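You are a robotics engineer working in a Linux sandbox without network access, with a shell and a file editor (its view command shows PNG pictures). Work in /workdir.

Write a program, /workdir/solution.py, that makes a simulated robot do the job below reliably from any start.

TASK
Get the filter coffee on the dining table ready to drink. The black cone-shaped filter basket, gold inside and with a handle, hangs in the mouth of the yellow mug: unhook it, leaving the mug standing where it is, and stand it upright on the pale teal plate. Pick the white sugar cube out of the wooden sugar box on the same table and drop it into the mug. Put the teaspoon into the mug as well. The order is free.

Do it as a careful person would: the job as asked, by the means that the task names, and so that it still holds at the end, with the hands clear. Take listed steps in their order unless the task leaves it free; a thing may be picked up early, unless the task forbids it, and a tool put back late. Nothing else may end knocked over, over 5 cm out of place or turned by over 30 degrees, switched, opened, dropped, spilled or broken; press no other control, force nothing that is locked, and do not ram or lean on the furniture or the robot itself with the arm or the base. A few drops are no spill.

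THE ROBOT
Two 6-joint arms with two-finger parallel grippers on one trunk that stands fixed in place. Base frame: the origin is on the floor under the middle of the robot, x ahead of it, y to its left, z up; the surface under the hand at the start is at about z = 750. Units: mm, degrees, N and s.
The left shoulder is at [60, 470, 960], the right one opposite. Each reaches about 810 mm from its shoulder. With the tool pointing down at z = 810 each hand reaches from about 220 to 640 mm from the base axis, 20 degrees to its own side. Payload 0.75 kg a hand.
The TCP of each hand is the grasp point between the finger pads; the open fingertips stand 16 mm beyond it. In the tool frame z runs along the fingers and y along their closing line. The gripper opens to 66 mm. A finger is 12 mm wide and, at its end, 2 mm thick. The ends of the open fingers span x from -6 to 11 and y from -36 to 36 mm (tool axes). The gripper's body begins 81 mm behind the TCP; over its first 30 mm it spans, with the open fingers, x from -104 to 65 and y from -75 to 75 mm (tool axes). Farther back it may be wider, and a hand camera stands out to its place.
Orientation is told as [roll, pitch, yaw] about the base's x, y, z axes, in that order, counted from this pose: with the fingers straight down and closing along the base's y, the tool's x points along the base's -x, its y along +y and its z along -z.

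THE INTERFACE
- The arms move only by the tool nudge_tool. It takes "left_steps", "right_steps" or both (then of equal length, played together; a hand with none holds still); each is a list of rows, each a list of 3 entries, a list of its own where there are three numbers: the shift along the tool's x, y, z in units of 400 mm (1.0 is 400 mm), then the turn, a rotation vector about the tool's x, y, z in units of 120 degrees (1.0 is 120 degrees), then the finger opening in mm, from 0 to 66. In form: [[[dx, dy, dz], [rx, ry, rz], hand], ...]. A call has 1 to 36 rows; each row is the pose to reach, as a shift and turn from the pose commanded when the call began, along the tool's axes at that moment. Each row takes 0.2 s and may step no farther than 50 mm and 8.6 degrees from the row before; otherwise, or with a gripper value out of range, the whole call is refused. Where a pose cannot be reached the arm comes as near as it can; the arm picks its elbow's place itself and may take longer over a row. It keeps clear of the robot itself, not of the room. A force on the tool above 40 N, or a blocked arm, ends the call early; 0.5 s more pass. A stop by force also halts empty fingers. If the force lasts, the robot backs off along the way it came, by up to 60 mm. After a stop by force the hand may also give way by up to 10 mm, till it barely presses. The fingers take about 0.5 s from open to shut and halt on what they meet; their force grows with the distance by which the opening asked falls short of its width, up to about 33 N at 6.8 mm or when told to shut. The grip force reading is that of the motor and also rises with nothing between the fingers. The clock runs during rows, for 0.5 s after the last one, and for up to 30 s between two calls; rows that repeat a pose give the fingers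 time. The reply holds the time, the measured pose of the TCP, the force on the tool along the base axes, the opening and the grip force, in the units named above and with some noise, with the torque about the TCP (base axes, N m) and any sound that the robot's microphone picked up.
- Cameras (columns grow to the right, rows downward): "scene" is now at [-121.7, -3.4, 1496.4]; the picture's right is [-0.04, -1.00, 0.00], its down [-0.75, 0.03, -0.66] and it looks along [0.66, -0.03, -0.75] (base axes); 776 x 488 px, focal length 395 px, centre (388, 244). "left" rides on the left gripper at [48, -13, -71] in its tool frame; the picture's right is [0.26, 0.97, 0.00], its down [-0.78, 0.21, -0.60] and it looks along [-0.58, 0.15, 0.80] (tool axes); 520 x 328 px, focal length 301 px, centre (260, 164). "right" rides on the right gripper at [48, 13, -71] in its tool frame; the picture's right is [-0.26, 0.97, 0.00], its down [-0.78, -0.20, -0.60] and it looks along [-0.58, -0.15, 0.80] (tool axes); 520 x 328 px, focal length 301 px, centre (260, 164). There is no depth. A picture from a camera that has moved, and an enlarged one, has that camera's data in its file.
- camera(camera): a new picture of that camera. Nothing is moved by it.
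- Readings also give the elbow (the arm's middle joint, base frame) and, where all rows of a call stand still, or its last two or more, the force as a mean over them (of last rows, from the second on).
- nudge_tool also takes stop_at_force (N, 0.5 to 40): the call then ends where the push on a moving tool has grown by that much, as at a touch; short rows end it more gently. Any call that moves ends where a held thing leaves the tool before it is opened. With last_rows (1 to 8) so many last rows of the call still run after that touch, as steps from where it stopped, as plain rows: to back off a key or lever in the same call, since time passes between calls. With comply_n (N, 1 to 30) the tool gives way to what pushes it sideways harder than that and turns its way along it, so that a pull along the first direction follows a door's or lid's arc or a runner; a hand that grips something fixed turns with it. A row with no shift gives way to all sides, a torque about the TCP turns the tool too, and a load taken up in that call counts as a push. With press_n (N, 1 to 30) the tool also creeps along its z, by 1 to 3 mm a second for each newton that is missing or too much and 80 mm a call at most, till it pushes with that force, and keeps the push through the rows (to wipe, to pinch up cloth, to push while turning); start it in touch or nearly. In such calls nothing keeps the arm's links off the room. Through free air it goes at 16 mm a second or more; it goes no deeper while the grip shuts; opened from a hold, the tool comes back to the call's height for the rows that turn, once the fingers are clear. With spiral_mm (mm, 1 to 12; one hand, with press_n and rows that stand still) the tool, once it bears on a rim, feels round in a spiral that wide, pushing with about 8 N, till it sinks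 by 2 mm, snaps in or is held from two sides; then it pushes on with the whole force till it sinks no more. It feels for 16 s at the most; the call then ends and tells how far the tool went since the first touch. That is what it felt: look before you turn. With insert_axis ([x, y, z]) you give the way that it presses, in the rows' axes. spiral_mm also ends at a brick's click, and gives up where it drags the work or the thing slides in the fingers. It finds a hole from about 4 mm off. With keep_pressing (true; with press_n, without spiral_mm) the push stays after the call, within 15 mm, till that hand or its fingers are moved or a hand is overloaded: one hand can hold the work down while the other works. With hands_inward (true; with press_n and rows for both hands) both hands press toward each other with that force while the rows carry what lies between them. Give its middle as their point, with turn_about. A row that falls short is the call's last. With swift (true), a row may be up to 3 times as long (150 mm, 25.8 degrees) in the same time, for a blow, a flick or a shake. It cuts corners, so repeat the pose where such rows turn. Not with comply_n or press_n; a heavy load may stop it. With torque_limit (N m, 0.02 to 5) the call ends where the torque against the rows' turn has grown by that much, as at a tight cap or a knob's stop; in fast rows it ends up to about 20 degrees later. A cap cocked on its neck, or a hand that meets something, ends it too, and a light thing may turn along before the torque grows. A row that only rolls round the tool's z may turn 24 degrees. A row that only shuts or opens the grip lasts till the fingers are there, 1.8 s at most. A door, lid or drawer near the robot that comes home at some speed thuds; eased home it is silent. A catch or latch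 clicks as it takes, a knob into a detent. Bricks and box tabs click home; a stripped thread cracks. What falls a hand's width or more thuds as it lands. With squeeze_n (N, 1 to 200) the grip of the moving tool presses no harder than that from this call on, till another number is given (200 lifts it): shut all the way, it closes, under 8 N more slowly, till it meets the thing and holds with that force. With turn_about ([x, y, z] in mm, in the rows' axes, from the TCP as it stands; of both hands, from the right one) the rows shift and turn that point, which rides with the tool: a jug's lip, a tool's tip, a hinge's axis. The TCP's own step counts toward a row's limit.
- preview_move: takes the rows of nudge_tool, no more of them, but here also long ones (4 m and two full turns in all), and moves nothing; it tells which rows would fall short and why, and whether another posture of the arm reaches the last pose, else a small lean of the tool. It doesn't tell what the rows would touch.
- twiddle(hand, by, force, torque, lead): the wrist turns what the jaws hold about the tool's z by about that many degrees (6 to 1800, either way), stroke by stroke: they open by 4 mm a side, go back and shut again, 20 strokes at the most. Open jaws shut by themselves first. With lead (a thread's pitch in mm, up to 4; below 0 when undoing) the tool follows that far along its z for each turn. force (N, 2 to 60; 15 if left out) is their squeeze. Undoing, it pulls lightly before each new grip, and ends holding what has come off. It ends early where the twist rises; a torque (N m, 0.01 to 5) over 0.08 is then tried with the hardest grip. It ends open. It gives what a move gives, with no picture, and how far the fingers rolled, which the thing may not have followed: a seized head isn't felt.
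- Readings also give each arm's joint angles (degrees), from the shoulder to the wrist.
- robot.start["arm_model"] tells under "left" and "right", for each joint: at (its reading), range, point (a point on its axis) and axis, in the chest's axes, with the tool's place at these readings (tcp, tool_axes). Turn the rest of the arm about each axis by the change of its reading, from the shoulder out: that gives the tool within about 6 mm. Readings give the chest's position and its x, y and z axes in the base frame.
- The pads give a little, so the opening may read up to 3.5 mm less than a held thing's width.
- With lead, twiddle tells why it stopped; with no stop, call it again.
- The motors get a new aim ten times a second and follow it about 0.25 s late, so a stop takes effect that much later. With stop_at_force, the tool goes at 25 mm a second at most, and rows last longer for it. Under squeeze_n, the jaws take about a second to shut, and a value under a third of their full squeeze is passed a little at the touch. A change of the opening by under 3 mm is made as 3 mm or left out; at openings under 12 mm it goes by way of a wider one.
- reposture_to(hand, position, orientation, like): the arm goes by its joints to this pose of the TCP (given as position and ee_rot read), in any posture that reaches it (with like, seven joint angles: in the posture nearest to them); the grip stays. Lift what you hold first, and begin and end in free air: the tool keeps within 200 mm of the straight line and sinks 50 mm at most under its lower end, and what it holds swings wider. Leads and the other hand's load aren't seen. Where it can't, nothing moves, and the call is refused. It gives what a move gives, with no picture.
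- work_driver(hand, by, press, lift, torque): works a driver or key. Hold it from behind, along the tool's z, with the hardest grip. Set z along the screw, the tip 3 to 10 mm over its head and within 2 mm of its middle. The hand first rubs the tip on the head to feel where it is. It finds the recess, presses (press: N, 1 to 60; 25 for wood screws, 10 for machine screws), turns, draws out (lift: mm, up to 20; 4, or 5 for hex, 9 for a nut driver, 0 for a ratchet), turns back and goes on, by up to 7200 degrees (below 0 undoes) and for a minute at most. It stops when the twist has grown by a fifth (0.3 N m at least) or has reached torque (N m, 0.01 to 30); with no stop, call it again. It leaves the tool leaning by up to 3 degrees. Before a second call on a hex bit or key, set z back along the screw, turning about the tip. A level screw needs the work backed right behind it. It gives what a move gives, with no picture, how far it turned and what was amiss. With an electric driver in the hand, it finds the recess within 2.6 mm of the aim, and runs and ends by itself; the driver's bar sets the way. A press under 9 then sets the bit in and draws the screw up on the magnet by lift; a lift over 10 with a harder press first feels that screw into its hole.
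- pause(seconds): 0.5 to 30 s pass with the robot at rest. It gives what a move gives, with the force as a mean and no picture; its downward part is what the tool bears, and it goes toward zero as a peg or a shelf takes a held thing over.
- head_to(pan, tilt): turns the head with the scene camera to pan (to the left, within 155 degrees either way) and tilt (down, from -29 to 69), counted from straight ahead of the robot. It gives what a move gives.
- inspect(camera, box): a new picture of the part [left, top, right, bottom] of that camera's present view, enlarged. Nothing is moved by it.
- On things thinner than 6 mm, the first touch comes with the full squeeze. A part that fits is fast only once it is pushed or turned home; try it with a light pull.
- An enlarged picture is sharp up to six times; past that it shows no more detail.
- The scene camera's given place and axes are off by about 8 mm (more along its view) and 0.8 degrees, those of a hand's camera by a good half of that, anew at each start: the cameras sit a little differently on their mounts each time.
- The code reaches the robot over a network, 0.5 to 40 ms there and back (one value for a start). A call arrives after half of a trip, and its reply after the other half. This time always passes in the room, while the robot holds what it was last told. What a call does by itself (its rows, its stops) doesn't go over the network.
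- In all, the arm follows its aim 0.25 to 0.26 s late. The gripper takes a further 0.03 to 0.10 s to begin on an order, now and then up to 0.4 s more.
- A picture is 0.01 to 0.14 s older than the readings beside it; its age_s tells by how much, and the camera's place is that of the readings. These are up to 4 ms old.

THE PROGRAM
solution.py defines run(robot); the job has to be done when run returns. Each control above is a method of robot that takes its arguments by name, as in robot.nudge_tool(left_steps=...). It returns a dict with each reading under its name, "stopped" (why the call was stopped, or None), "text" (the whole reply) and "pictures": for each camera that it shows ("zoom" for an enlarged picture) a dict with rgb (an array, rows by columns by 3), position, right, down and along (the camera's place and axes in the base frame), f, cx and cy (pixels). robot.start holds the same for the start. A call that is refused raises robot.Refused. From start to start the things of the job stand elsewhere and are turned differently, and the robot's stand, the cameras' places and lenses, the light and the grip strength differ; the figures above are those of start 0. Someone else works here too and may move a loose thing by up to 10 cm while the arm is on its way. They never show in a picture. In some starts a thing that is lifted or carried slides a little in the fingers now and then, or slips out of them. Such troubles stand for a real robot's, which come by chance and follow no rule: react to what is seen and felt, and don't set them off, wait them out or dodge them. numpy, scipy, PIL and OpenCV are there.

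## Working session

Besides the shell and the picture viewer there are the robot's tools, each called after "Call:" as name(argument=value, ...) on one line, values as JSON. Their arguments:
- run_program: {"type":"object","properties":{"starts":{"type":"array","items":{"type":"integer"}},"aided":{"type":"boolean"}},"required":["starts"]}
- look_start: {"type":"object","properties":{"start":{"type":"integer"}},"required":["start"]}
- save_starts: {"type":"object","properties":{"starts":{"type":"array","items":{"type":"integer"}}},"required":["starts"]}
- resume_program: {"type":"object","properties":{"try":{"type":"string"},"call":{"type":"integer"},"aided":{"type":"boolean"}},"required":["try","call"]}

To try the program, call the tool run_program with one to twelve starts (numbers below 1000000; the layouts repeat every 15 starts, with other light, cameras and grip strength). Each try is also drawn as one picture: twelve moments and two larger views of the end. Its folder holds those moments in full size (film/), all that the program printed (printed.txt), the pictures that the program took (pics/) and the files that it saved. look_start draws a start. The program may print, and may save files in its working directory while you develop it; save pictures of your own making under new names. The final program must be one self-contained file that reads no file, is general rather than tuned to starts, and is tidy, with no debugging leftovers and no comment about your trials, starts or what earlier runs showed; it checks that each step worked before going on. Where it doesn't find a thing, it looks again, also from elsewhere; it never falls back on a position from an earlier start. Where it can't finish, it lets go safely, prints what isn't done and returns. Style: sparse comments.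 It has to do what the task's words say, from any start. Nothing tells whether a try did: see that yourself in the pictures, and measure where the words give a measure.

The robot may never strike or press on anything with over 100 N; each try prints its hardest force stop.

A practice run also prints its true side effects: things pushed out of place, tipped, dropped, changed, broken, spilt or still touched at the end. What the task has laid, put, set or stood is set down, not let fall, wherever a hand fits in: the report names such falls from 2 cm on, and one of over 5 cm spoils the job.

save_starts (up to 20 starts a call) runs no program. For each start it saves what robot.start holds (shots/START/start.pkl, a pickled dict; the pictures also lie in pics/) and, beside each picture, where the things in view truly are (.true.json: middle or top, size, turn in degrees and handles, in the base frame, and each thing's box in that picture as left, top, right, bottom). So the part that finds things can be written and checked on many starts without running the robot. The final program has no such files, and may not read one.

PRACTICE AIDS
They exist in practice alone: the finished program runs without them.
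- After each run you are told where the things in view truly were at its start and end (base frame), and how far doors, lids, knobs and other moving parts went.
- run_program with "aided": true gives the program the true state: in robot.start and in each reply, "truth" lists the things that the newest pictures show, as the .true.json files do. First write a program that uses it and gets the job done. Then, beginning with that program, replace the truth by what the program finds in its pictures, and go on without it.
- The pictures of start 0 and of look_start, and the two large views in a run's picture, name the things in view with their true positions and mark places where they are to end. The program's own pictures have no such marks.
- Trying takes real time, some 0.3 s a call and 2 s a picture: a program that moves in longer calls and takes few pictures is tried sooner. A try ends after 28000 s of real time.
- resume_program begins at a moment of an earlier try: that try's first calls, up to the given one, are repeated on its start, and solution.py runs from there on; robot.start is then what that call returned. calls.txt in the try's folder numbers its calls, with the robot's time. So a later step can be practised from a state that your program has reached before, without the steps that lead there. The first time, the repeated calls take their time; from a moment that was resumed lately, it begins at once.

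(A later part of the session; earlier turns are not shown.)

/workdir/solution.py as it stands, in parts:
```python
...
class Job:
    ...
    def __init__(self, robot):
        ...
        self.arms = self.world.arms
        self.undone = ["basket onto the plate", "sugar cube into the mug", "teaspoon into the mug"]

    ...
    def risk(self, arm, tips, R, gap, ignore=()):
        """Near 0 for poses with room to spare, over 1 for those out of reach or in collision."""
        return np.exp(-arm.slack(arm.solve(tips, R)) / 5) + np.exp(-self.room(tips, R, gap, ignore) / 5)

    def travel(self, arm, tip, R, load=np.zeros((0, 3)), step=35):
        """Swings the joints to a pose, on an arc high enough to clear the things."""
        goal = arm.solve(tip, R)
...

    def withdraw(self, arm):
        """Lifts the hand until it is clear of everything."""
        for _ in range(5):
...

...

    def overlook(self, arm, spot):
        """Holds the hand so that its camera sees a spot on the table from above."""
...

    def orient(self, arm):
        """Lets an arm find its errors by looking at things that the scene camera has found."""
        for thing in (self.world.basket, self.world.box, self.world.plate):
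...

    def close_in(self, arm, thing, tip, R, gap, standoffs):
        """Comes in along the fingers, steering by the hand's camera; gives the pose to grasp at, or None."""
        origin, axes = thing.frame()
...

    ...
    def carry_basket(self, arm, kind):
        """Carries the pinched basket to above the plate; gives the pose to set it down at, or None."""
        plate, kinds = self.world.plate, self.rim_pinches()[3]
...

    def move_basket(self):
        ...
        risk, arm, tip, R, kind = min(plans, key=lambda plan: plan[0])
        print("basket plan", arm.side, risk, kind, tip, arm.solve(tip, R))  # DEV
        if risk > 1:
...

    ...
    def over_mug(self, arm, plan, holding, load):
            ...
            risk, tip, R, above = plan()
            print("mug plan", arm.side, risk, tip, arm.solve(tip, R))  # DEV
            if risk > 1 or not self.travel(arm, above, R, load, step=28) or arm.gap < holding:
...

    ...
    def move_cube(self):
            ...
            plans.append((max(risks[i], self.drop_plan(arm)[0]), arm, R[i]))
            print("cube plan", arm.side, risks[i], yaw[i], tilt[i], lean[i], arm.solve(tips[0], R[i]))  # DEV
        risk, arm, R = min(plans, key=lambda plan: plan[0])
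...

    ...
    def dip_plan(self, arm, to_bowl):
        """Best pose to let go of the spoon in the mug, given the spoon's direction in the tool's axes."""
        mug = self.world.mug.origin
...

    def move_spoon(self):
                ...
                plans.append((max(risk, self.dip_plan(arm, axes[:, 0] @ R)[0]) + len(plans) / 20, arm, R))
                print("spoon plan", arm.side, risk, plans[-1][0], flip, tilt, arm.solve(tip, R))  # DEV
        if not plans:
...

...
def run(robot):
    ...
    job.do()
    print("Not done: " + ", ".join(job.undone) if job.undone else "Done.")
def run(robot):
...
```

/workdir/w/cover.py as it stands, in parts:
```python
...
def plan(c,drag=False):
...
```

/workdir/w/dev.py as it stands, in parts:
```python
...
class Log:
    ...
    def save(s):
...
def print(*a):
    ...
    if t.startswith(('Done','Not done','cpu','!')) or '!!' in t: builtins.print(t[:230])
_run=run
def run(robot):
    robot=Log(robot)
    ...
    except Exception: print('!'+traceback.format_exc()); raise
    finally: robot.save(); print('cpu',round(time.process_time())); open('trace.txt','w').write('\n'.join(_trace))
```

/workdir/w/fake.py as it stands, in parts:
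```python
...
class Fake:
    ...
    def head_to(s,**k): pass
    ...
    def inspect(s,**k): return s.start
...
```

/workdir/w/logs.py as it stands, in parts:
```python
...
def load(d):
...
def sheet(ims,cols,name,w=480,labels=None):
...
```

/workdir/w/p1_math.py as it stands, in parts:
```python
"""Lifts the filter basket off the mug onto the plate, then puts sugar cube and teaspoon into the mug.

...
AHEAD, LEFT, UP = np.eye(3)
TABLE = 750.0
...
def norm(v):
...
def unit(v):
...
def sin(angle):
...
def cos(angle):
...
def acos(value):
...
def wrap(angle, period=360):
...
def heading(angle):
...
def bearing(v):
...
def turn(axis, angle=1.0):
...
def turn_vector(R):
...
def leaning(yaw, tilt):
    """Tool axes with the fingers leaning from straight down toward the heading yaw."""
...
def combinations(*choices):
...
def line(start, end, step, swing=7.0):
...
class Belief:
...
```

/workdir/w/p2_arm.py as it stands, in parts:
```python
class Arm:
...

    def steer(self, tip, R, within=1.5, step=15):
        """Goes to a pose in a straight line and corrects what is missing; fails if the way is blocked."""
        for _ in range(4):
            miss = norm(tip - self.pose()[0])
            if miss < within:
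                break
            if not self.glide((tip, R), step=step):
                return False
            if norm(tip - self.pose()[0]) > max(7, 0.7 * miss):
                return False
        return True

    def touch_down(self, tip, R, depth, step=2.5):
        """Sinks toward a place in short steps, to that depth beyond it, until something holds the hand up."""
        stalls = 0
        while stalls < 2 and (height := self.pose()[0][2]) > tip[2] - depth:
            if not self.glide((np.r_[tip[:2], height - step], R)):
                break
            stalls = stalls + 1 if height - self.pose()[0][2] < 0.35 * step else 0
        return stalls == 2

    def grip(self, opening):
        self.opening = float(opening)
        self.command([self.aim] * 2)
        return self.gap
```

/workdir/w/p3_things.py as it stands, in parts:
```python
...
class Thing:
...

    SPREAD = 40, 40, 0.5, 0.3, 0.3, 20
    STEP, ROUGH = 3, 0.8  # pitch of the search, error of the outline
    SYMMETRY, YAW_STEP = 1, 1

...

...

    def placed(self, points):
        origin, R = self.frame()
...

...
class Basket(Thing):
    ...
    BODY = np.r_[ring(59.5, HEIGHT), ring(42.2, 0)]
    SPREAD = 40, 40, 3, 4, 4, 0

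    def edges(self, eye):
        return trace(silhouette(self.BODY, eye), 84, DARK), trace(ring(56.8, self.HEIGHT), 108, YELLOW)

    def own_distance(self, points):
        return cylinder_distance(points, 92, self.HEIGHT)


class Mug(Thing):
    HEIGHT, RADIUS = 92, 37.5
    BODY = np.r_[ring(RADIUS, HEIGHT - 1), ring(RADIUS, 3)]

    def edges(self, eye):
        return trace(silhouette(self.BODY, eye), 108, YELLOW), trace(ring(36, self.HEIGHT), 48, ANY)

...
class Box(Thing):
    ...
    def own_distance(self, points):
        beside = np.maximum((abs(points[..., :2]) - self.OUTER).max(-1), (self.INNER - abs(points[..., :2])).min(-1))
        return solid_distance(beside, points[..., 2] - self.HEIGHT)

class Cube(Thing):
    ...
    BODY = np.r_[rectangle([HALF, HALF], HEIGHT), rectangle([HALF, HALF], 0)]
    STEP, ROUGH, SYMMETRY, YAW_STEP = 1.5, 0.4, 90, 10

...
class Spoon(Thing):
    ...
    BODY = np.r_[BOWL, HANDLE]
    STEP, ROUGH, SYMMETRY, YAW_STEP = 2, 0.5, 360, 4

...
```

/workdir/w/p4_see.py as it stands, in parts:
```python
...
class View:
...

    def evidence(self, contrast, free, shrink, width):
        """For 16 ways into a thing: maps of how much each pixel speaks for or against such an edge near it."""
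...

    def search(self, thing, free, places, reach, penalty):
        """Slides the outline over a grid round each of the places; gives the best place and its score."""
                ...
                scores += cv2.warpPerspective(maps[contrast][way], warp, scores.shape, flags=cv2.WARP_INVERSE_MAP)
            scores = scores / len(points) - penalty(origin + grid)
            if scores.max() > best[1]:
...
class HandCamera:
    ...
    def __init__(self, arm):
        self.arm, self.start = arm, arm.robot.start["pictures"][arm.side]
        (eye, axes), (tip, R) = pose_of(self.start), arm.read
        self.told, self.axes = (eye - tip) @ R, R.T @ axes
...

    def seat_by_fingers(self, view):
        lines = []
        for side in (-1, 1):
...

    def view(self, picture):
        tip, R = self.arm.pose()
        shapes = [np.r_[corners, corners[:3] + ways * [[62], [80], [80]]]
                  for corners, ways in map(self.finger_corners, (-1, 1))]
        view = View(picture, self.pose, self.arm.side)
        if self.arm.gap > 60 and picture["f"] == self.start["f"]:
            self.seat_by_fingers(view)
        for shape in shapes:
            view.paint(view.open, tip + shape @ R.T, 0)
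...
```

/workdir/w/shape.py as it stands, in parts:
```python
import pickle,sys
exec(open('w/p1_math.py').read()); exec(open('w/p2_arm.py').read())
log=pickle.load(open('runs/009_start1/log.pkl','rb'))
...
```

View /workdir/w/a.png

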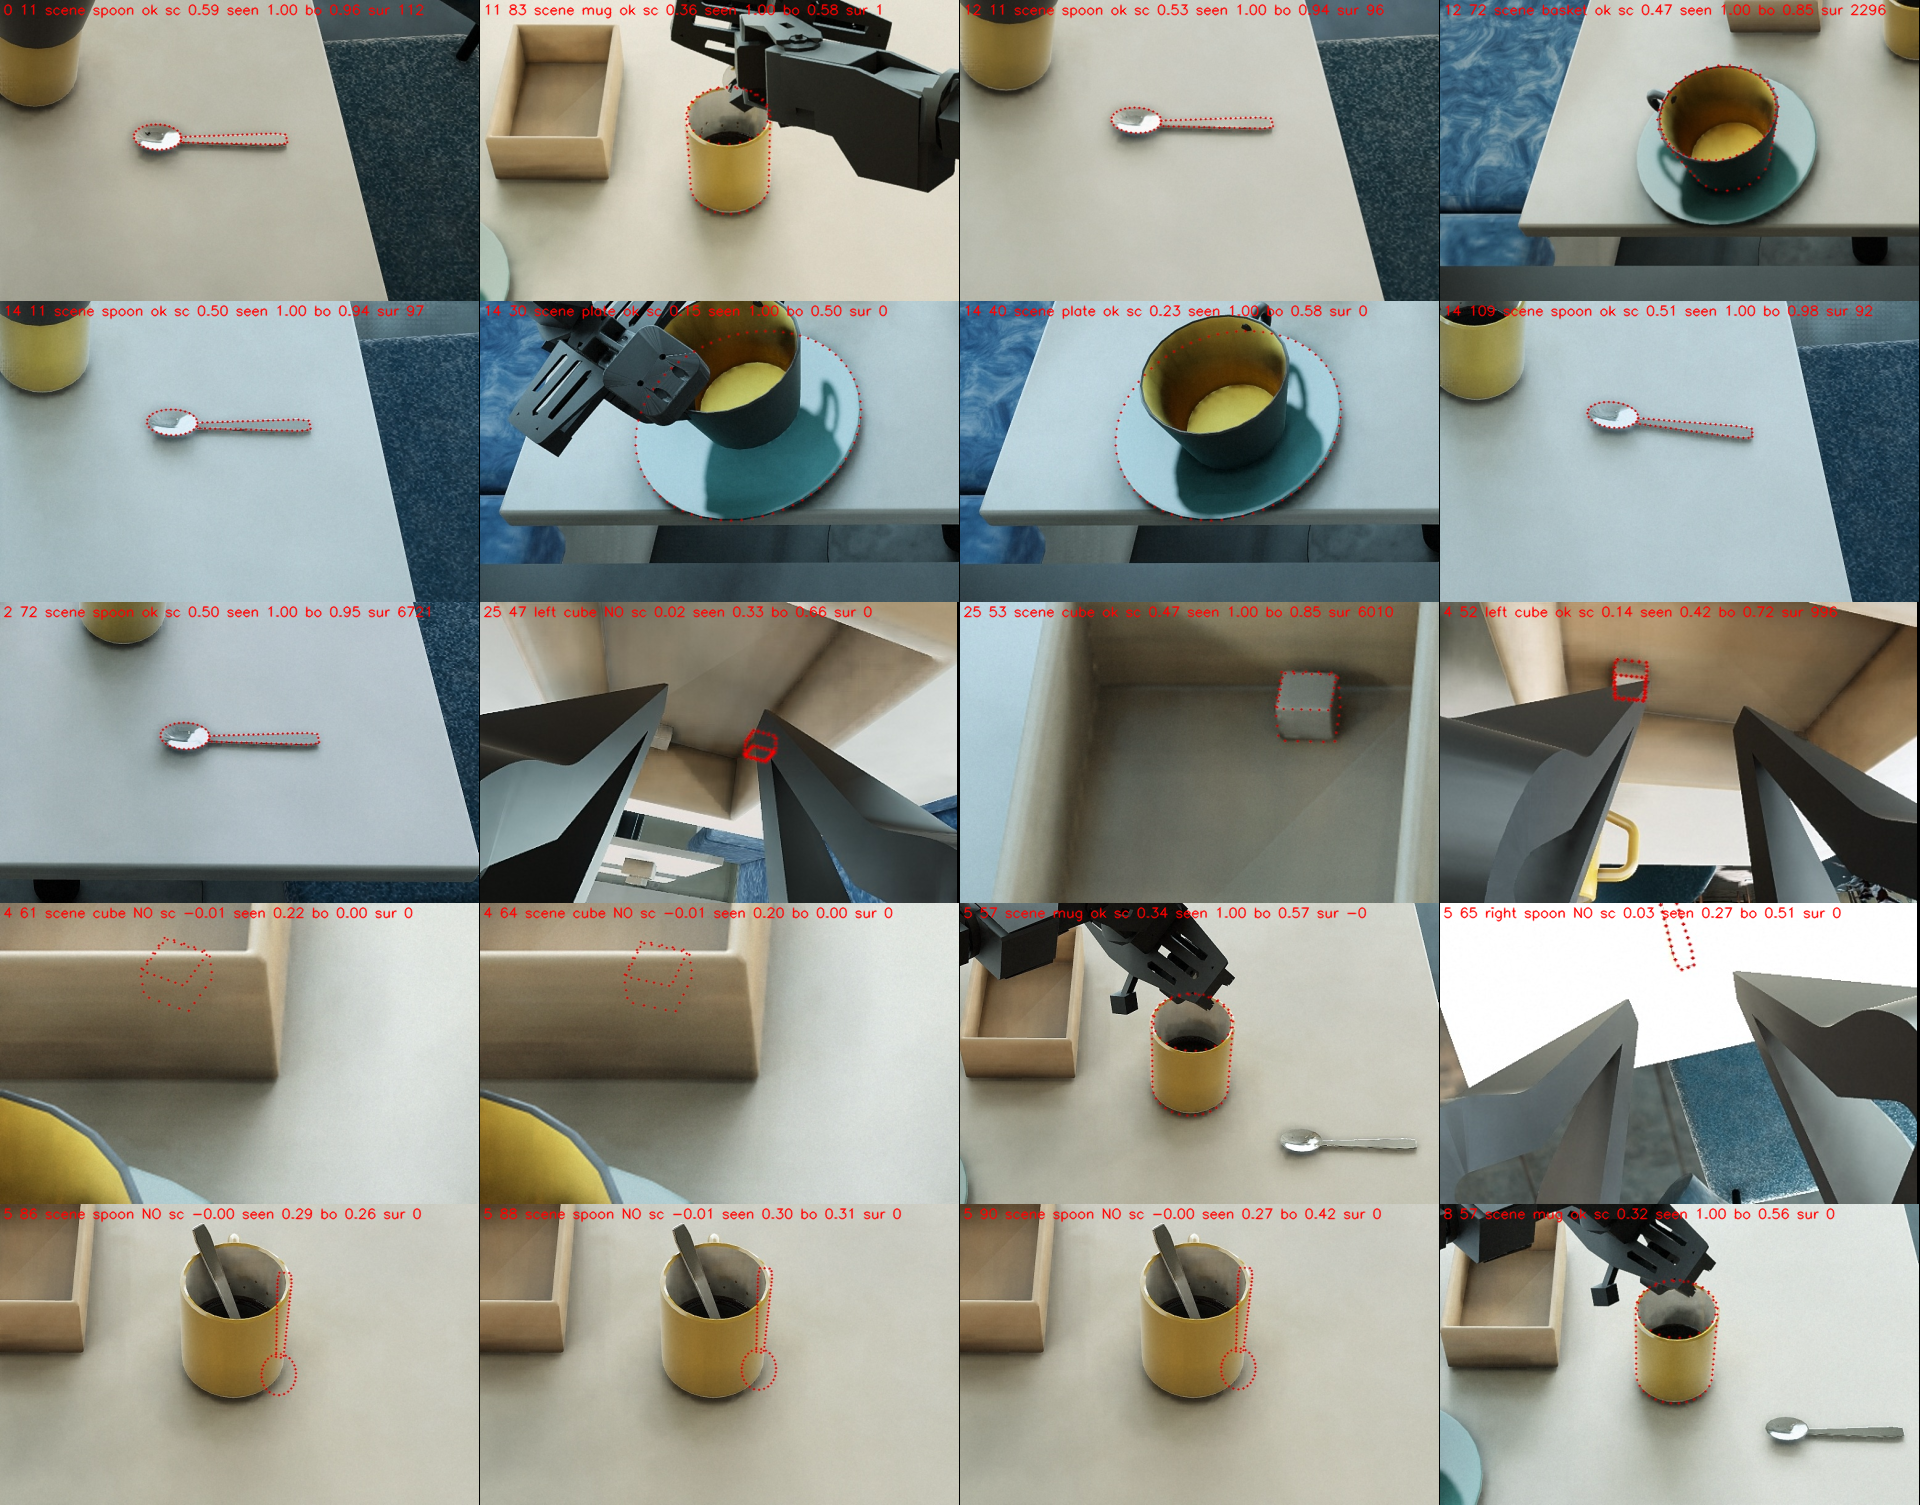

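```bash
cd /workdir; python - <<'E'
s=open('w/p3_things.py').read()
s=s.replace('''    STEP, ROUGH = 3, 0.8  # pitch of the search, error of the outline
''','''    STEP, ROUGH, PROOF = 3, 0.8, 0.5  # pitch of the search, error of the outline, share of it that must show
''')
s=s.replace("    STEP, ROUGH, SYMMETRY, YAW_STEP = 1.5, 0.4, 90, 10","    STEP, ROUGH, PROOF, SYMMETRY, YAW_STEP = 1.5, 0.4, 0.6, 90, 10")
s=s.replace("    STEP, ROUGH, SYMMETRY, YAW_STEP = 2, 0.5, 360, 4","    STEP, ROUGH, PROOF, SYMMETRY, YAW_STEP = 2, 0.5, 0.7, 360, 4")
s=s.replace('''    BODY = np.r_[ring(RADIUS, HEIGHT - 1), ring(RADIUS, 3)]
''','''    BODY = np.r_[ring(RADIUS, HEIGHT - 1), ring(RADIUS, 3)]
    PROOF = 0.42
''')
s=s.replace('''        beside = np.maximum((abs(points[..., :2]) - self.OUTER).max(-1), (self.INNER - abs(points[..., :2])).min(-1))
        return solid_distance(beside, points[..., 2] - self.HEIGHT)''','''        return solid_distance(abs((abs(points[..., :2]) - self.INNER).max(-1) - 8) - 8, points[..., 2] - self.HEIGHT)''')
s=s.replace('''    def placed(self, points):''','''    def rests(self, spot):
        return [spot]

    def placed(self, points):''')
s=s.replace('''    SPREAD = 40, 40, 3, 4, 4, 0

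''','''    SPREAD = 40, 40, 3, 4, 4, 0

    def rests(self, spot):
        return [[*spot[:2], TABLE + height] for height in (Mug.HEIGHT, Plate.WELL)]

''')
open('w/p3_things.py','w').write(s)

s=open('w/p4_see.py').read()
a=s.index('    def view(self, picture):')
s=s[:a]+'''    def view(self, picture):
        view, (tip, R) = View(picture, self.pose, self.arm.side), self.arm.pose()
        for corners, ways in map(self.finger_corners, (-1, 1)):
            view.paint(view.open, tip + np.r_[corners, corners[:3] + ways * [[62], [80], [80]]] @ R.T, 0)
        return view


'''
s=s.replace('''    def seat_by_fingers(self, view):
        lines = []''','''    def seat_by_fingers(self, picture):
        view, lines = self.view(picture), []''')
s=s.replace('''        self.arm, self.start = arm, arm.robot.start["pictures"][arm.side]
        (eye, axes), (tip, R) = pose_of(self.start), arm.read''','''        self.arm, self.whole = arm, arm.robot.start["pictures"][arm.side]
        (eye, axes), (tip, R) = pose_of(self.whole), arm.read''')
s=s.replace('''    def evidence(''','''    def box_round(self, points, margin):
        pixels, margins = self.project(points), margin * self.scale(points)[:, None]
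        low = np.clip((pixels - margins).min(0), 0, self.size - 40)
        return np.r_[low, np.clip((pixels + margins).max(0), low + 40, self.size)].astype(int).tolist()

    def off_table(self, spot):
        """Marks the large dark parts of the picture, with a border."""
        red, width = self.logs[..., 0], int(12 * self.scale(spot)) + 1
        dark = (red < np.percentile(red, 75) - 0.6) & self.open
        dark = cv2.erode(dark, np.ones((width, width)))
        return cv2.dilate(dark, np.ones((3 * width, 3 * width))) > 0

    def evidence(''')
open('w/p4_see.py','w').write(s)

s=open('w/p2_arm.py').read()
a=s.index('    def steer(')
s=s[:a]+'''    def steer(self, tip, R, within=1.5, step=15):
        """Goes to a pose in a straight line and corrects what is missing; fails if something holds the hand up."""
        for attempt in range(4):
            miss = tip - self.pose()[0]
            if norm(miss) < within:
                break
            if attempt > 1 and miss[2] < -4 or not self.glide((tip, R), step=step):
                return False
        return True

    def touch_down(self, tip, R, depth, step=2.5):
        """Sinks toward a place in short steps, to that depth beyond it, until it bears on something; then eases off."""
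        stalls = 0
        while stalls < 2 and (height := self.pose()[0][2]) > tip[2] - depth:
            if not self.glide((np.r_[tip[:2], height - step], R)):
                return False
            stalls = stalls + 1 if height - self.pose()[0][2] < 0.35 * step else 0
        return stalls == 2 and self.command([(self.aim[0] + UP * 1.6 * step, self.aim[1])])

    def grip(self, opening):
        self.opening = float(opening)
        if not self.command([self.aim] * 2):
            self.command([self.aim] * 2)
        return self.gap

    @property
    def holding(self):
        return self.opening == 0 and self.gap > 1.2


'''
open('w/p2_arm.py','w').write(s)
E
cat > w/p4_world.py <<'E'
class World:
    """What is known of the things on the table, and the means of looking for them."""

    TILES = combinations((320, 520, 720), (-300, -100, 100, 300), (TABLE,)).T
    TILE = 110

    def __init__(self, robot):
        self.robot, self.belief, self.scene = robot, Belief(), robot.start["pictures"]["scene"]
        self.belief.add("scene", [8, 8, 8, 0.7, 0.7, 0.7])
        self.arms = [Arm(robot, side, self.belief) for side in ("left", "right")]
        self.cameras = {arm: HandCamera(arm) for arm in self.arms}
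        self.things = [kind(self.belief) for kind in (Basket, Mug, Box, Plate, Spoon, Cube)]
        self.basket, self.mug, self.box, self.plate, self.spoon, self.cube = self.things

    def clearance(self, points, ignore=()):
        room = [solid_distance(points[..., 0] - 180, points[..., 2] - 835)]
        room += [thing.distance(points) for thing in self.things[:4] if thing.known and thing not in ignore]
        return np.min(room, 0)

    def free(self, view, thing, spot):
        """Where in a picture the thing could show."""
        boxed = thing is self.cube and spot[2] > TABLE + Box.FLOOR / 2
        mask = np.full_like(view.open, not boxed)
        if boxed:
            view.paint(mask, self.box.placed(Box.MOUTH), 1)
        else:
            for other in self.things[:self.things.index(thing)]:
                if other.known:
                    view.paint(mask, other.placed(other.BODY * 1.03), 0)
        return cv2.erode(mask & view.open, np.ones((7, 7)), borderValue=0).astype(np.float32)

    def search(self, view, thing, spots, reach):
        """Best match near the spots, however it is turned; without spots, near where it is and as it is turned."""
        now = self.belief[thing.name]
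        places = [[*rest, 0, 0, now[5]] for spot in spots for rest in thing.rests(spot)] or [now]
        count = int(min(180 if len(spots) else 12, thing.SYMMETRY / 2) / thing.YAW_STEP)
        turns = np.outer(np.arange(-count, count + 1), [0, 0, 0, 0, 0, thing.YAW_STEP])
        places = (np.array(places)[:, None] + turns).reshape(-1, 6)
        free = self.free(view, thing, places[0])
        if thing in (self.spoon, self.cube) and places[0][2] < TABLE + Box.FLOOR / 2:
            free[view.off_table(places[:, :3].mean(0))] = 0
        return free, *view.search(thing, free, places, reach)

    def see(self, view, thing, spots=(), reach=60):
        """Searches a picture for a thing and, if it is there, corrects the belief by it."""
        belief, names, before = self.belief, (view.name, thing.name), self.belief.state()
        free, place, score = self.search(view, thing, spots, reach)
        belief.restart(thing.name, place, thing.SPREAD)
        fresh, slopes = belief.state(), slopes_of(view.logs, 1.2)
        for steps in (2.5, 2, 1.5, 1, 0.6, 0):
            misfits, seen, borne_out = view.match(thing, free, slopes, steps * thing.STEP)
            belief.update(fresh, misfits, names)
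        self.last = dict(score=score, seen=seen, borne=borne_out, surprise=0, place=belief[thing.name])  # DEV
        if seen < (0.4 if len(spots) else 0.18) or score < 0.02 + 0.25 * seen * thing.PROOF or borne_out < thing.PROOF:
            belief.mean, belief.cov = before
            return False
        if thing.known:
            moved, fit = belief.state(), norm(misfits())**2
            belief.mean, belief.cov = before
            belief.loosen(thing.name, np.array(thing.SPREAD) / 60)
            before, belief.mean = belief.state(), moved[0].copy()
            for _ in range(3):
                belief.update(before, misfits, names)
            change = belief.mean - before[0]
            surprise = change @ np.linalg.pinv(before[1], hermitian=True) @ change + norm(misfits())**2 - fit
            self.last["surprise"] = surprise  # DEV
            if surprise > 25:
                belief.mean, belief.cov = moved
                belief.loosen(view.name, np.repeat([3, 0.5], 3) * (view.name != "scene"))
        thing.known = True
        return True

    def picture(self, camera, box=None):
        if box is None:
            return self.robot.camera(camera=camera)["pictures"][camera]
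        return self.robot.inspect(camera=camera, box=box)["pictures"]["zoom"]

    def turn_head(self, pan, tilt):
        self.robot.head_to(pan=pan, tilt=tilt)
        self.scene = self.picture("scene")

    def scene_view(self, picture):
        eye, axes = pose_of(picture)
        return View(picture, lambda: (eye + self.belief["scene"][:3], turn(self.belief["scene"][3:]) @ axes), "scene")

    def zoom(self, points, margin):
        return self.scene_view(self.picture("scene", self.scene_view(self.scene).box_round(points, margin)))

    def check(self, thing, spot=None):
        """Looks with the scene camera near a spot, or near where the thing was."""
        spot = thing.origin if spot is None else spot
        reach = 80 if thing is self.cube else self.TILE
        view = self.zoom(np.array(thing.rests(spot)) + UP * thing.HEIGHT / 2, reach + (0 if thing is self.cube else 25))
        return self.see(view, thing, [spot], reach)

    def find(self, thing):
        """Looks with the scene camera where the thing was, then all over the table."""
        if thing.known and self.check(thing):
            return True
        thing.known = False
        place = self.search(self.zoom(self.TILES, self.TILE), thing, self.TILES, self.TILE)[1]
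        return self.check(thing, place[:3])

    def survey(self, arm):
        """Finds the errors of an arm and its camera from the open fingers and the large things in view."""
        camera, picture = self.cameras[arm], self.picture(arm.side)
        camera.seat_by_fingers(picture)
        view = camera.view(picture)
        return any([self.see(view, thing) for thing in self.things[:4] if thing.known and len(self.sight(arm, thing))])

    def sight(self, arm, thing):
        """The points of a thing's outline that a hand's camera should see; none if they are too few."""
        view = self.cameras[arm].view(self.cameras[arm].whole)
        points = thing.placed(thing.outline(view.camera()[0])[0])
        shown = sample(self.free(view, thing, thing.origin), view.project(points)[None])[0] > 0.5
        return points[shown & (shown.mean() > 0.25)]

    def hand_zoom(self, arm, points, margin):
        camera = self.cameras[arm]
        return camera.view(self.picture(arm.side, camera.view(camera.whole).box_round(points, margin)))

    def confirm(self, arm, thing):
        """Follows a thing with a hand's camera; fails if it is not where it ought to show."""
        points = self.sight(arm, thing)
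        return not len(points) or self.see(self.hand_zoom(arm, points, 22), thing)

    def mouth(self):
        """Brightness in and round the mouth of the mug, as the scene camera sees it."""
        middle = self.mug.origin + UP * Mug.HEIGHT
        view, marks = self.zoom(middle[None], 80), np.arange(-60, 60.0)
        logs = sample(view.logs[..., 0], view.project(middle + np.stack(np.meshgrid(marks, marks, [0]), -1)[:, :, 0]))
        return cv2.GaussianBlur(logs - np.median(logs), (0, 0), 1.5)


E
cat > w/p5_job.py <<'E'
def hand_shape(gap):
    """Points on the fingers, the camera and the gripper's body, from the middle of the fingertips."""
    depth = np.arange(0, 90, 7)
    thickness = np.minimum(2.3 + 0.42 * depth, 27)
    across, back = combinations((-4.5, 0, 5), (0, 6, 12))
    finger = np.r_[np.c_[across * (1 + back / 16), 0.1 * back, -back],
                   np.c_[np.interp(depth, (0, 52, 60, 70, 77), (5, 16, 24, 24, 16)), thickness, -depth],
                   np.c_[np.interp(depth, (0, 66, 77), (-4.5, -30, -24)), thickness, -depth]]
    body = np.r_[combinations((-24, 16), range(-75, 76, 15), (-90,)).T, combinations((38, 58), (-22, 0, 22), (-88,)).T,
                 combinations((-115, -70), (-25, 25), (-110, -145)).T]
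    sides = np.repeat([0.5, -0.5, 0], [len(finger), len(finger), len(body)])
    return np.r_[finger, finger * [1, -1, 1], body] + np.multiply.outer(gap, np.outer(sides, LEFT))


class Hands:
    """Moves the arms among the things without touching them."""

    def __init__(self, world):
        self.world, self.arms = world, world.arms
        self.loads = {arm: np.zeros((0, 3)) for arm in self.arms}

    def room(self, arm, tips, R, gap=None, ignore=()):
        """Least distance from the table and the things: of the hand with that gap, or of the hand as it is."""
        shape = hand_shape(arm.gap if gap is None else gap)
        if gap is None and arm.holding:
            shape = np.r_[shape, self.loads[arm]]
        points = tips[..., None, :] + shape @ R.swapaxes(-1, -2)
        over_table = points[..., 2] - TABLE + np.maximum(0, 30 - norm(shape * [1, 0, 1]))
        return np.minimum(over_table, self.world.clearance(points, ignore)).min(-1)

    def risk(self, arm, tips, R, gap, ignore=()):
        """Near 0 for poses with room to spare, over 1 for those out of reach or in collision."""
        return np.exp(-arm.slack(arm.solve(tips, R)) / 5) + np.exp(-self.room(arm, tips, R, gap, ignore) / 5)

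    def travel(self, arm, tip, R):
        """Swings the joints to a pose, on an arc high enough to clear the things."""
        goal = arm.solve(tip, R)
        share = np.linspace(0, 1, 200)[:, None]
        for hump in range(0, 36, 5):
            path = arm.angles + share * (goal - arm.angles) + [0, hump, 0, 0, 0, 0] * np.sin(np.pi * share)
            tips, axes = arm.pose(path)
            room = self.room(arm, tips[::4], axes[::4])
            if room.min() > min(40, room[0] - 2, room[-1] - 2):
                break
        pace = np.maximum(norm(np.diff(tips, axis=0)) / (28 if arm.holding else 38),
                          norm(turn_vector(axes[1:] @ axes[:-1].swapaxes(1, 2))) / 7).cumsum()
        phase = np.linspace(0, 2 * np.pi, int(1.2 * pace[-1]) + 3)[1:]
        marks = pace[-1] * (phase - 0.35 * np.sin(phase)) / (2 * np.pi)
        return arm.follow(path[np.searchsorted(pace[:-1], marks) + 1])

    def withdraw(self, arm):
        """Lifts the hand until it is clear of everything."""
        for _ in range(5):
            tip, R = arm.pose()
            if self.room(arm, tip, R) > 35 and tip[2] > TABLE + 90:
                break
            ways = np.array([UP, unit(UP - R[:, 2]), -R[:, 2]]) * 45
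            within_reach = arm.slack(arm.solve(tip + ways, np.array([R] * 3))) > -3
            arm.shift(ways[within_reach.argmax() if within_reach.any() else 2])

    def park(self, arm):
        tip = np.array([330, 400 * arm.sign, 1080.0])
        for _ in range(2):
            self.withdraw(arm)
            if norm(arm.pose()[0] - tip) > 40:
                self.travel(arm, tip, leaning(0, 0))

    def outlook(self, arm, spot, toward):
        """Cost and pose from which a hand's camera sees a spot, as nearly as it can from that direction."""
        seat = self.world.cameras[arm].seat
        ray = unit([14, 0, 12] - seat)

        def pose(values):
            yaw, tilt, roll, distance = values.T
            R = leaning(bearing(spot - arm.shoulder) + yaw, tilt) @ turn(UP, roll)
            return spot - R @ seat - distance[..., None] * (R @ ray), R

        def cost(values):
            tips, R = pose(values)
            return (np.exp(-arm.slack(arm.solve(tips, R)) / 8) + np.exp(3 - self.room(arm, tips, R, 66) / 15)
                    + (acos(R @ ray @ -unit(toward)) / 45)**2 + (values[:, 2] / 500)**2 + ((values[:, 3] - 290) / 200)**2)

        values, least = best_of(cost, (-70, -25, -180, 220), (70, 75, 180, 350), 1000)
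        return least, *pose(values)

    def overlook(self, arm, spot, toward):
        cost, tip, R = self.outlook(arm, spot, toward)
        print("overlook", arm.side, cost, tip, arm.solve(tip, R))  # DEV
        arm.opening = 66.0
        return cost < 1.5 and self.travel(arm, tip, R)

    def orient(self, arm):
        """Lets an arm find its errors by looking at things that the scene camera has found."""
        for thing in self.world.things[:4]:
            if thing.known:
                toward = UP + 0.6 * unit((arm.shoulder - thing.origin) * [1, 1, 0])
                if self.overlook(arm, thing.origin + UP * 20, toward) and self.world.survey(arm):
                    break
        self.park(arm)

    def peer(self, thing, spot, toward=UP):
        """Looks for a thing near a spot with the nearer hand's camera."""
        world, arm = self.world, min(self.arms, key=lambda arm: norm(arm.shoulder - spot))
        found = False
        if self.overlook(arm, spot, toward):
            world.survey(arm)
            found = world.see(world.hand_zoom(arm, spot[None], World.TILE), thing, [spot], World.TILE)
        self.park(arm)
        return found

    def seek(self, thing):
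        """Looks for a thing with the scene camera and then from the hands."""
        world = self.world
        if thing is world.cube and world.find(world.box):
            floor = world.box.origin + UP * Box.FLOOR
            if world.check(thing, floor) or self.peer(thing, floor) or self.peer(thing, floor, UP + 0.3 * AHEAD):
                return True
        spots = sorted(World.TILES, key=lambda spot: norm(spot - thing.origin))
        return world.find(thing) or any(self.peer(thing, spot) for spot in spots)

    def close_in(self, arm, thing, tip, R, gap, standoffs):
        """Comes in along the fingers, steering by the hand's camera; gives the pose to grasp at, or None."""
        origin, axes = thing.frame()
        planned, offset, grasp = (tip, R), (tip - origin) @ axes, axes.T @ R
        arm.opening = float(gap)
        if not self.travel(arm, tip + R @ [0.2, 0, -1] * standoffs[0], R):
            return None
        for standoff in standoffs[1:]:
            if not self.world.confirm(arm, thing):
                return None
            origin, axes = thing.frame()
            tip, R = origin + axes @ offset, axes @ grasp
            if norm(tip - planned[0]) > 12 or norm(turn_vector(R @ planned[1].T)) > 12:
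                return None
            if not arm.steer(tip - standoff * R[:, 2], R, within=1.2 + standoff / 12):
                return None
        return tip, R

    def take(self, arm, thing, widths, lift):
        """Shuts the fingers and lifts, if what they meet is as wide as the thing; tells whether it is held."""
        if not widths[0] < arm.grip(0) < widths[1]:
            arm.grip(widths[1] + 12)
            return False
        tip, R = arm.pose()
        self.loads[arm] = (thing.placed(thing.BODY[::3]) - tip) @ R
        thing.known = False
        return arm.shift(lift, step=9) and arm.holding

    def put_back(self, arm, tip, R):
        self.withdraw(arm)
        self.travel(arm, tip - 80 * R[:, 2], R)
        arm.steer(tip + UP * 8, R, within=3, step=10)
        arm.touch_down(tip, R, depth=12)

    def let_go(self, arm, gap, away=None):
        if arm.opening == 0:
            arm.grip(gap)
        if arm.pose()[0][2] < TABLE + 230:
            arm.shift(-65 * arm.pose()[1][:, 2] if away is None else away)
        self.park(arm)


class Job:
    BASKET_GAP, SPOON_GAP = 44, 30
    SPOON_HOLD = 104  # from the end of the bowl to the fingers
    TRIES = 5

    def __init__(self, robot):
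        self.world = World(robot)
        self.hands, self.arms = Hands(self.world), self.world.arms
        self.undone = ["basket onto the plate", "sugar cube into the mug", "teaspoon into the mug"]

    @staticmethod
    def rim_pinches():
        """Ways to pinch the basket's wall, in its own frame: fingertips, tool axes and the fingers' slant."""
        tilt, side, azimuth = combinations(range(15, 56, 5), (-1, 1), range(0, 360, 10))
        outward, along = heading(azimuth), heading(azimuth + 90 * side)
        down = -UP * cos(Basket.SLOPE) - outward * sin(Basket.SLOPE)
        z = down * cos(tilt)[:, None] + along * sin(tilt)[:, None]
        x = down * sin(tilt)[:, None] - along * cos(tilt)[:, None]
        tips = outward * Basket.RIM + UP * Basket.HEIGHT + down * 10 + z * (11 / cos(tilt))[:, None]
        return tips, np.stack([x, np.cross(z, x), z], -1), tilt * side

    def pinch_risks(self, arm, origin, axes):
        tips, R, _ = self.rim_pinches()
        tips, R = origin + tips @ axes.T, axes @ R
        return tips, R, np.max([self.hands.risk(arm, tips + shift, R, self.BASKET_GAP, [self.world.basket])
                                for shift in (0, UP * 40, -85 * R[..., 2])], 0)

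    def carry_basket(self, arm, slant):
        """Carries the pinched basket to above the plate; gives the pose to set it down at, or None."""
        tips, axes, risks = self.pinch_risks(arm, self.world.plate.origin + UP * Plate.WELL, np.eye(3))
        tip, R = arm.pose()
        costs = risks + norm(turn_vector(axes @ R.T)) / 400 + 10 * (self.rim_pinches()[2] != slant)
        for rise, i in itertools.product((0, 35, 70, 105), np.argsort(costs)[:12]):
            up, over = (tip + UP * rise, R), (np.r_[tips[i][:2], max(tip[2] + rise, tips[i][2] + 30)], axes[i])
            way = line(up, over, 15)
            if costs[i] < 1.5 and arm.slack(arm.solve(*way)).min() > 0 and self.hands.room(arm, *way).min() > 12:
                return (tips[i], axes[i]) if arm.glide(up, over, (tips[i] + UP * 35, axes[i]), step=22) else None
        return None

    def stand_basket(self, arm, slant):
        plate = self.world.plate
        for _ in range(self.TRIES):
            aimed_at = plate.origin
            goal = arm.holding and self.carry_basket(arm, slant)
            if not goal:
                return False
            if not self.world.check(plate) or norm(plate.origin - aimed_at) < 12:
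                arm.steer(goal[0] + UP * 10, goal[1], within=4, step=8)
                return arm.touch_down(*goal, depth=20)
        return False

    def move_basket(self):
        basket, slants, plans = self.world.basket, self.rim_pinches()[2], []
        for arm in self.arms:
            tips, axes, risks = self.pinch_risks(arm, *basket.frame())
            at_plate = self.pinch_risks(arm, self.world.plate.origin + UP * Plate.WELL, np.eye(3))[2]
            risks = np.maximum(risks, [at_plate[slants == slant].min() for slant in slants])
            i = np.argmin(risks + abs(slants) / 150)
            plans.append((risks[i], arm, tips[i], axes[i], slants[i]))
        risk, arm, tip, R, slant = min(plans, key=lambda plan: plan[0])
        print("basket plan", arm.side, risk, slant, tip, arm.solve(tip, R))  # DEV
        if risk > 1:
            return
        home = self.hands.close_in(arm, basket, tip, R, self.BASKET_GAP, (85, 45, 0, 0))
        if home and not (self.hands.take(arm, basket, (1.2, 9), UP * 40) and self.stand_basket(arm, slant)):
            if arm.holding:
                self.hands.put_back(arm, *home)
        self.hands.let_go(arm, self.BASKET_GAP)

    def place_basket(self):
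        basket, plate = self.world.basket, self.world.plate
        for attempt in range(self.TRIES + 1):
            if not (self.hands.seek(basket) and self.hands.seek(plate)):
                return False
            off_middle = norm(basket.origin - plate.origin - UP * Plate.WELL)
            if off_middle < 22 and basket.frame()[1][2, 2] > cos(6):
                return True
            if attempt < self.TRIES and self.hands.seek(self.world.mug):
                self.move_basket()
        return False

    def into_mug(self, arm, plan):
        """Brings the load into the mouth of the mug, following the mug if it has moved."""
        world, hands, mug = self.world, self.hands, self.world.mug
        for _ in range(self.TRIES):
            hands.withdraw(arm)
            aimed_at = mug.origin
            risk, tip, R, above = plan()
            print("mug plan", arm.side, risk, tip, arm.solve(tip, R))  # DEV
            if risk > 1 or not (hands.travel(arm, above, R) and arm.holding):
                return False
            if not world.check(mug):
                hands.park(arm)
                if not world.find(mug) or norm(mug.origin - aimed_at) < 10 and not hands.travel(arm, above, R):
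                    return False
            shift = mug.origin - aimed_at
            if norm(shift) < 10:
                return (arm.steer(above + shift, R, within=5) and arm.holding
                        and arm.steer(tip + shift, R, within=4, step=10) and arm.holding)
        return False

    def drop_plan(self, arm):
        mug, risk = self.world.mug, self.hands.risk
        yaw, tilt = combinations(bearing(mug.origin - arm.shoulder) + np.arange(-40, 41, 10), range(10, 61, 5))
        R, tip = leaning(yaw, tilt), mug.origin + UP * (Mug.HEIGHT + 3)
        tips = np.tile(tip, (len(R), 1))
        risks = np.maximum(risk(arm, tips, R, 30, [mug]), risk(arm, tips + UP * 45, R, 30))
        i = np.argmin(risks + tilt / 300)
        return risks[i], tip, R[i], tip + UP * 45

    def cube_pinch(self, arm):
        """Cost, pose and gap of the pinch on the cube that best keeps off the walls round it."""
        world, (origin, axes) = self.world, self.world.cube.frame()
        top = origin + UP * Cube.HEIGHT

        def pinch(values):
            yaw, tilt, lean, gap, along, across, height = values.T
            R = turn(heading(yaw), lean) @ leaning(yaw, tilt)
            return origin + (turn(UP, yaw) @ values[..., 4:, None])[..., 0], R, gap

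        def cost(values):
            yaw, tilt, lean, _, along, across, height = values.T
            tips, R, gap = pinch(values)
            points = tips[:, None] + hand_shape(gap) @ R.swapaxes(1, 2)
            room = np.min([world.clearance(points), world.cube.distance(points), 3 * (points - origin)[..., 2] + 2], (0, 2))
            slack = np.minimum(*(arm.slack(arm.solve(tips - back * R[..., 2], R)) for back in (0, 100)))
            eyes = tips + R @ (world.cameras[arm].seat - [0, 0, 40])
            hidden = world.clearance(top + np.linspace(0.1, 0.6, 9)[:, None, None] * (eyes - top)).min(0) < 3
            unevenness = np.c_[wrap(yaw - bearing(axes[:, 0]), 90) / 45, lean / 45, (tilt - 15) / 120, along / 10,
                               across / 20, (height + Cube.HALF * sin(abs(lean)) - 4.5) / 9]
            return np.exp(-room / 3) + np.exp(-slack / 5) + 0.2 * hidden + norm(unevenness)**2

        facing = bearing(origin - arm.shoulder)
        values, least = min((best_of(cost, (yaw - 45, -35, -25, 21, -4, -5, 3), (yaw + 45, 55, 25, 34, 4, 5, 8), 800)
                             for yaw in bearing(axes[:, 0]) + np.arange(0, 360, 90)), key=lambda best: best[1])
        print("cube plan", arm.side, least, values, facing)  # DEV
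        return least, *pinch(values)

    def move_cube(self):
        cube, plans = self.world.cube, []
        for arm in self.arms:
            cost, tip, R, gap = self.cube_pinch(arm)
            plans.append((max(cost, self.drop_plan(arm)[0]), arm, tip, R, gap))
        cost, arm, tip, R, gap = min(plans, key=lambda plan: plan[0])
        if cost > 2:
            return False
        home = self.hands.close_in(arm, cube, tip, R, gap, (95, 55, 22, 0, 0))
        dropped = (home and self.hands.take(arm, cube, (8, 23), -70 * R[:, 2])
                   and self.into_mug(arm, lambda: self.drop_plan(arm)))
        if arm.holding and not dropped:
            self.hands.put_back(arm, *home)
        self.hands.let_go(arm, 30 if dropped else gap)
        return dropped

    def place_cube(self):
        world = self.world
        for _ in range(self.TRIES):
            if not (self.hands.seek(world.mug) and self.hands.seek(world.cube)):
                return False
            if self.move_cube() and not world.check(world.cube, world.mug.origin):
                return True
        return False

    def dip_plan(self, arm, to_bowl):
        """Best pose to let go of the spoon in the mug, given the spoon's direction in the tool's axes."""
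        mug = self.world.mug.origin
        yaw, tilt, roll = combinations(bearing(mug - arm.shoulder) + np.arange(-60, 61, 10), range(20, 81, 4),
                                       range(-180, 180, 15))
        R = leaning(yaw, tilt) @ turn(UP, roll)
        R = R[(R @ to_bowl)[:, 2] < -sin(66)]
        way = R @ to_bowl
        steep = -way[:, 2:]
        tips = mug + UP * 55 - way * (self.SPOON_HOLD - 39 / steep)
        above = tips - way * (Mug.HEIGHT + 9) / steep
        risks = np.max([self.hands.risk(arm, at, R, self.SPOON_GAP) for at in (tips, above, tips + UP * 45)], 0)
        i = np.argmin(risks + abs(acos(steep[:, 0]) - 14) / 100)
        return risks[i], tips[i], R[i], above[i]

    def move_spoon(self):
        spoon, hands, plans = self.world.spoon, self.hands, []
        origin, axes = spoon.frame()
        tip = origin - axes[:, 0] * (self.SPOON_HOLD - Spoon.LENGTH / 2) + UP * 2
        for arm, (flip, tilt) in itertools.product(self.arms, [(180, -28), (180, -16), (180, 0), (0, 36), (0, 20)]):
            R = leaning(bearing(axes[:, 0]) + flip, tilt)
            risk = max(hands.risk(arm, tip + shift, R, self.SPOON_GAP) for shift in (0, UP * 60, -90 * R[:, 2]))
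            if risk < 1:
                plans.append((max(risk, self.dip_plan(arm, axes[:, 0] @ R)[0]) + len(plans) / 20, arm, R))
                print("spoon plan", arm.side, risk, plans[-1][0], flip, tilt, arm.solve(tip, R))  # DEV
        if not plans:
            return
        _, arm, R = min(plans, key=lambda plan: plan[0])
        home = hands.close_in(arm, spoon, tip, R, self.SPOON_GAP, (90, 45, 18, 8))
        if home and arm.touch_down(*home, depth=12):
            to_bowl = spoon.frame()[1][:, 0] @ arm.pose()[1]
            if hands.take(arm, spoon, (5, 16), UP * 70) and self.into_mug(arm, lambda: self.dip_plan(arm, to_bowl)):
                pass
            elif arm.holding:
                hands.put_back(arm, *home)
        hands.let_go(arm, 36, UP * 50)

    def place_spoon(self):
        world = self.world
        for _ in range(self.TRIES):
            if not (self.hands.seek(world.spoon) and self.hands.seek(world.mug)):
                return False
            before = world.mouth()
            self.move_spoon()
            if not world.spoon.known and self.hands.seek(world.mug):
                change = abs(world.mouth() - before)
                print("! mouth", [(change > k).sum() for k in (0.08, 0.12, 0.2)])  # DEV
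                if (change > 0.12).sum() > 100:
                    return True
        return False

    def do(self):
        for arm in self.arms:
            self.hands.park(arm)
        self.world.turn_head(0, 50)
        for thing in self.world.things[:4]:
            self.world.find(thing)
        for arm in self.arms:
            self.hands.orient(arm)
        for step, name in zip((self.place_basket, self.place_cube, self.place_spoon), list(self.undone)):
            if step():
                self.undone.remove(name)
            elif step == self.place_basket and self.world.basket.origin[2] > TABLE + 50:
                break


def run(robot):
    job = Job(robot)
    job.do()
    print("Not done: " + ", ".join(job.undone) if job.undone else "Done.")
E
python - <<'E'
s=open('/workdir/w/p4_see.py').read()
s=s.replace("def search(self, thing, free, places, reach, penalty):","def search(self, thing, free, places, reach):")
s=s.replace("scores = scores / len(points) - penalty(origin + grid)","scores = scores / len(points) - thing.known * 0.001 * np.minimum(50, norm(origin + grid - thing.origin))")
open('/workdir/w/p4_see.py','w').write(s)
s=open('/workdir/w/dev.py').read()
s=s.replace("_run=run\n",'''_see=World.see
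def see(w,v,t,spots=(),reach=60):
    ok=_see(w,v,t,spots,reach); L=w.last; n=len(w.robot.log)-1
    s='%d %s %s %s sc %.2f seen %.2f bo %.2f sur %.0f'%(n,v.name,t.name,'ok' if ok else 'NO',L['score'],L['seen'],L['borne'],L['surprise'])
    print('     SEE',s,w.belief[t.name] if ok else L['place'],w.belief[v.name])
    im=(np.exp(v.logs)-25).round().clip(0,255).astype(np.uint8); place=w.belief[t.name] if ok else L['place']; o,R=t.frame(place)
    for u in v.project(o+t.outline(v.camera()[0],place,2)[0]@R.T):
        if abs(u).max()<3000: cv2.circle(im,tuple(np.round(u*16).astype(int).tolist()),20,(255,0,0),-1,cv2.LINE_AA,4)
    _rows.append(dict(i=n,cam=v.name,thing=t.name,ok=ok,tag='wide' if len(spots) else 'near',**L,err='',s=s,im=cv2.imencode('.jpg',im)[1]))
    return ok
World.see=see; _rows=[]
_run=run
''').replace("finally: robot.save();","finally: robot.save(); pickle.dump(_rows,open('rows.pkl','wb'));")
open('/workdir/w/dev.py','w').write(s)
E
cat > w/build.sh <<'E'
cd /workdir; cat w/p1_math.py w/p2_arm.py w/p3_things.py w/p4_see.py w/p4_world.py w/p5_job.py > w/all.py
cat w/all.py w/dev.py $1 > solution.py; python -c "import ast;ast.parse(open('solution.py').read())"
E
cat > w/stat.py <<'E'
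import sys; sys.path.insert(0,'w')
from logs import *
np.set_printoptions(precision=2,suppress=True,linewidth=200)
rows=[]; G={}
for f in sorted(glob.glob('runs/'+sys.argv[1]+'/rows.pkl')):
    for r in pickle.load(open(f,'rb')): r['d']=f.split('start')[1].split('/')[0]; rows.append(r)
for r in rows: G.setdefault((r['thing'],'scene' if r['cam']=='scene' else 'hand',r['tag'],r['ok']),[]).append(r)
if len(sys.argv)==2:
  for k,v in sorted(G.items()):
    q=lambda f:np.percentile([r[f] for r in v],[0,10,50] if k[3] else [50,100])
    print(*k,len(v),'sc',q('score'),'seen',q('seen'),'bo',q('borne'),'sur',np.percentile([r['surprise'] for r in v],[50,90,100]).round())
else:
    L=[r for r in rows if eval(sys.argv[2],{},r)]; n=int(sys.argv[3]) if len(sys.argv)>3 else 12; print(len(L))
    L=[L[i] for i in np.unique(np.linspace(0,len(L)-1,n).astype(int))]
    sheet([cv2.imdecode(r['im'],1) for r in L],3 if len(L)<=9 else 4,'w/a.png',480 if len(L)<=9 else 420,[r['d']+' '+r['s'] for r in L])
E
sh w/build.sh; cat > w/t11.py <<'E'
# replays the logged first pictures through the real find(), by cropping the table picture
import sys,time; sys.path.insert(0,'w')
from logs import *
exec(open('w/all.py').read()); np.set_printoptions(precision=1,suppress=True,linewidth=200)
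for d in sorted(glob.glob('runs/00[67]_*'))[::3]:
    log=load(d)
    class Rb: start=log[0][2]
    w=World(Rb); p=[r for n,kw,r,tag in log if tag=='table'][0]['pictures']['zoom']; v=w.scene_view(p); out=[]
    for t in w.things[:5]:
        ok=w.see(v,t,w.TILES,w.TILE); out.append('%s %d %.2f/%.2f/%.2f'%(t.name,ok,w.last['score'],w.last['seen'],w.last['borne']))
    for t in w.things[4:]:
        v=w.scene_view(p); v.paint(v.open,w.spoon.placed(Spoon.BODY*1.3),0); k=t.known; t.known=False
        out.append('false %s %.2f %s'%(t.name,*[(s,pl[:2]) for _,pl,s in [w.search(v,t,w.TILES,w.TILE)]][0])); t.known=k
    print(d[9:],*out)
j=Job(Rb); j.world.belief.mean[:]=w.belief.mean
for t in j.world.things[:4]: t.known=True
w=j.world; w.belief['cube']=w.belief['box']+[-15,0,6,0,0,0]
for a in j.arms:
    t=time.time(); j.cube_pinch(a); print(time.time()-t)
    for spot,tw in((w.basket.origin+UP*20,UP+.6*unit((a.shoulder-w.basket.origin)*[1,1,0])),(w.box.origin,UP),(np.array([655,140,756.]),UP),(np.array([655,140,756.]),UP+.3*AHEAD)):
        t=time.time(); c,tip,R=j.hands.outlook(a,spot,tw); print(a.side,spot,'%.2f'%c,tip,a.solve(tip,R),unit(tip+R@w.cameras[a].seat-spot)*10,'%.1fs'%(time.time()-t))
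E
python w/t11.py
```

```text
start0 basket 1 0.55/1.00/0.98 mug 0 0.15/0.34/1.00 box 1 0.56/1.00/0.94 plate 1 0.39/1.00/0.97 spoon 1 0.53/1.00/0.74 false spoon 0.41 [ 772. -362.] false cube 0.08 [ 399.  -234.5]
start12 basket 1 0.59/1.00/0.99 mug 0 0.16/0.35/1.00 box 1 0.53/1.00/0.90 plate 1 0.39/1.00/0.79 spoon 1 0.47/1.00/0.76 false spoon 0.41 [ 766. -368.] false cube 0.15 [ 812.5 -359. ]
start2 basket 1 0.61/1.00/0.99 mug 0 0.15/0.35/0.78 box 1 0.50/1.00/0.97 plate 1 0.40/1.00/0.90 spoon 1 0.55/1.00/0.89 false spoon 0.41 [ 748. -370.] false cube 0.16 [ 486.5 -396.5]
start4 basket 1 0.48/1.00/0.99 mug 0 0.15/0.36/0.89 box 1 0.51/1.00/0.94 plate 1 0.35/1.00/0.82 spoon 1 0.55/1.00/0.91 false spoon 0.25 [ 830. -372.] false cube 0.14 [ 781.  -339.5]
start8 basket 1 0.61/1.00/0.98 mug 0 0.14/0.35/0.84 box 1 0.49/1.00/0.94 plate 1 0.51/1.00/0.99 spoon 1 0.55/1.00/0.81 false spoon 0.41 [ 784. -366.] false cube 0.18 [ 781.  -375.5]
cube plan left 0.1167682348476415 [-0.5 22.  -0.1 30.4 -0.2  0.   5.2] -32.04547792544652
0.8692126274108887
left [514.7 -33.4 861.4] 0.07 [ 445.7   57.  1041.6] [-38.9  57.5 -57.3 -23.   63.  -40.4] [-4.   4.   8.3] 0.2s
left [609.5 135.4 749.9] 0.16 [581.6 169.1 940.3] [ -25.    44.1  -51.7  -14.7   60.6 -110.4] [-1.4  0.9  9.9] 0.2s
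left [655. 140. 756.] 0.20 [614.3 175.  944.9] [ -25.2   42.5  -49.1   -9.    55.7 -132.1] [-1.7  1.   9.8] 0.2s
left [655. 140. 756.] 0.45 [628.5 184.7 935.9] [ -23.1   38.7  -43.7  -11.5   59.4 -143.7] [-0.9  1.7  9.8] 0.2s
cube plan right 54.65068623205193 [88.8 12.  -0.9 34.   0.  -0.   4.2] 48.55613773835934
0.8674511909484863
right [514.7 -33.4 861.4] 0.04 [ 435.4 -104.7 1037.9] [ 43.1  58.3 -53.8   3.1  76.  -14.6] [-4.2 -4.   8.1] 0.2s
right [609.5 135.4 749.9] 1.30 [453.  108.9 947.6] [ 63.4  30.  -33.6 -34.5  51.4 154.4] [-6.2 -0.4  7.8] 0.2s
right [655. 140. 756.] 2.13 [476.8 115.6 935.3] [ 62.8  25.4 -29.9 -41.2  48.7 153.3] [-7.1 -0.3  7. ] 0.2s
right [655. 140. 756.] 2.98 [483.5 111.1 941.2] [ 61.7  26.2 -30.  -38.9  48.2 156.2] [-6.8 -0.5  7.3] 0.2s
```

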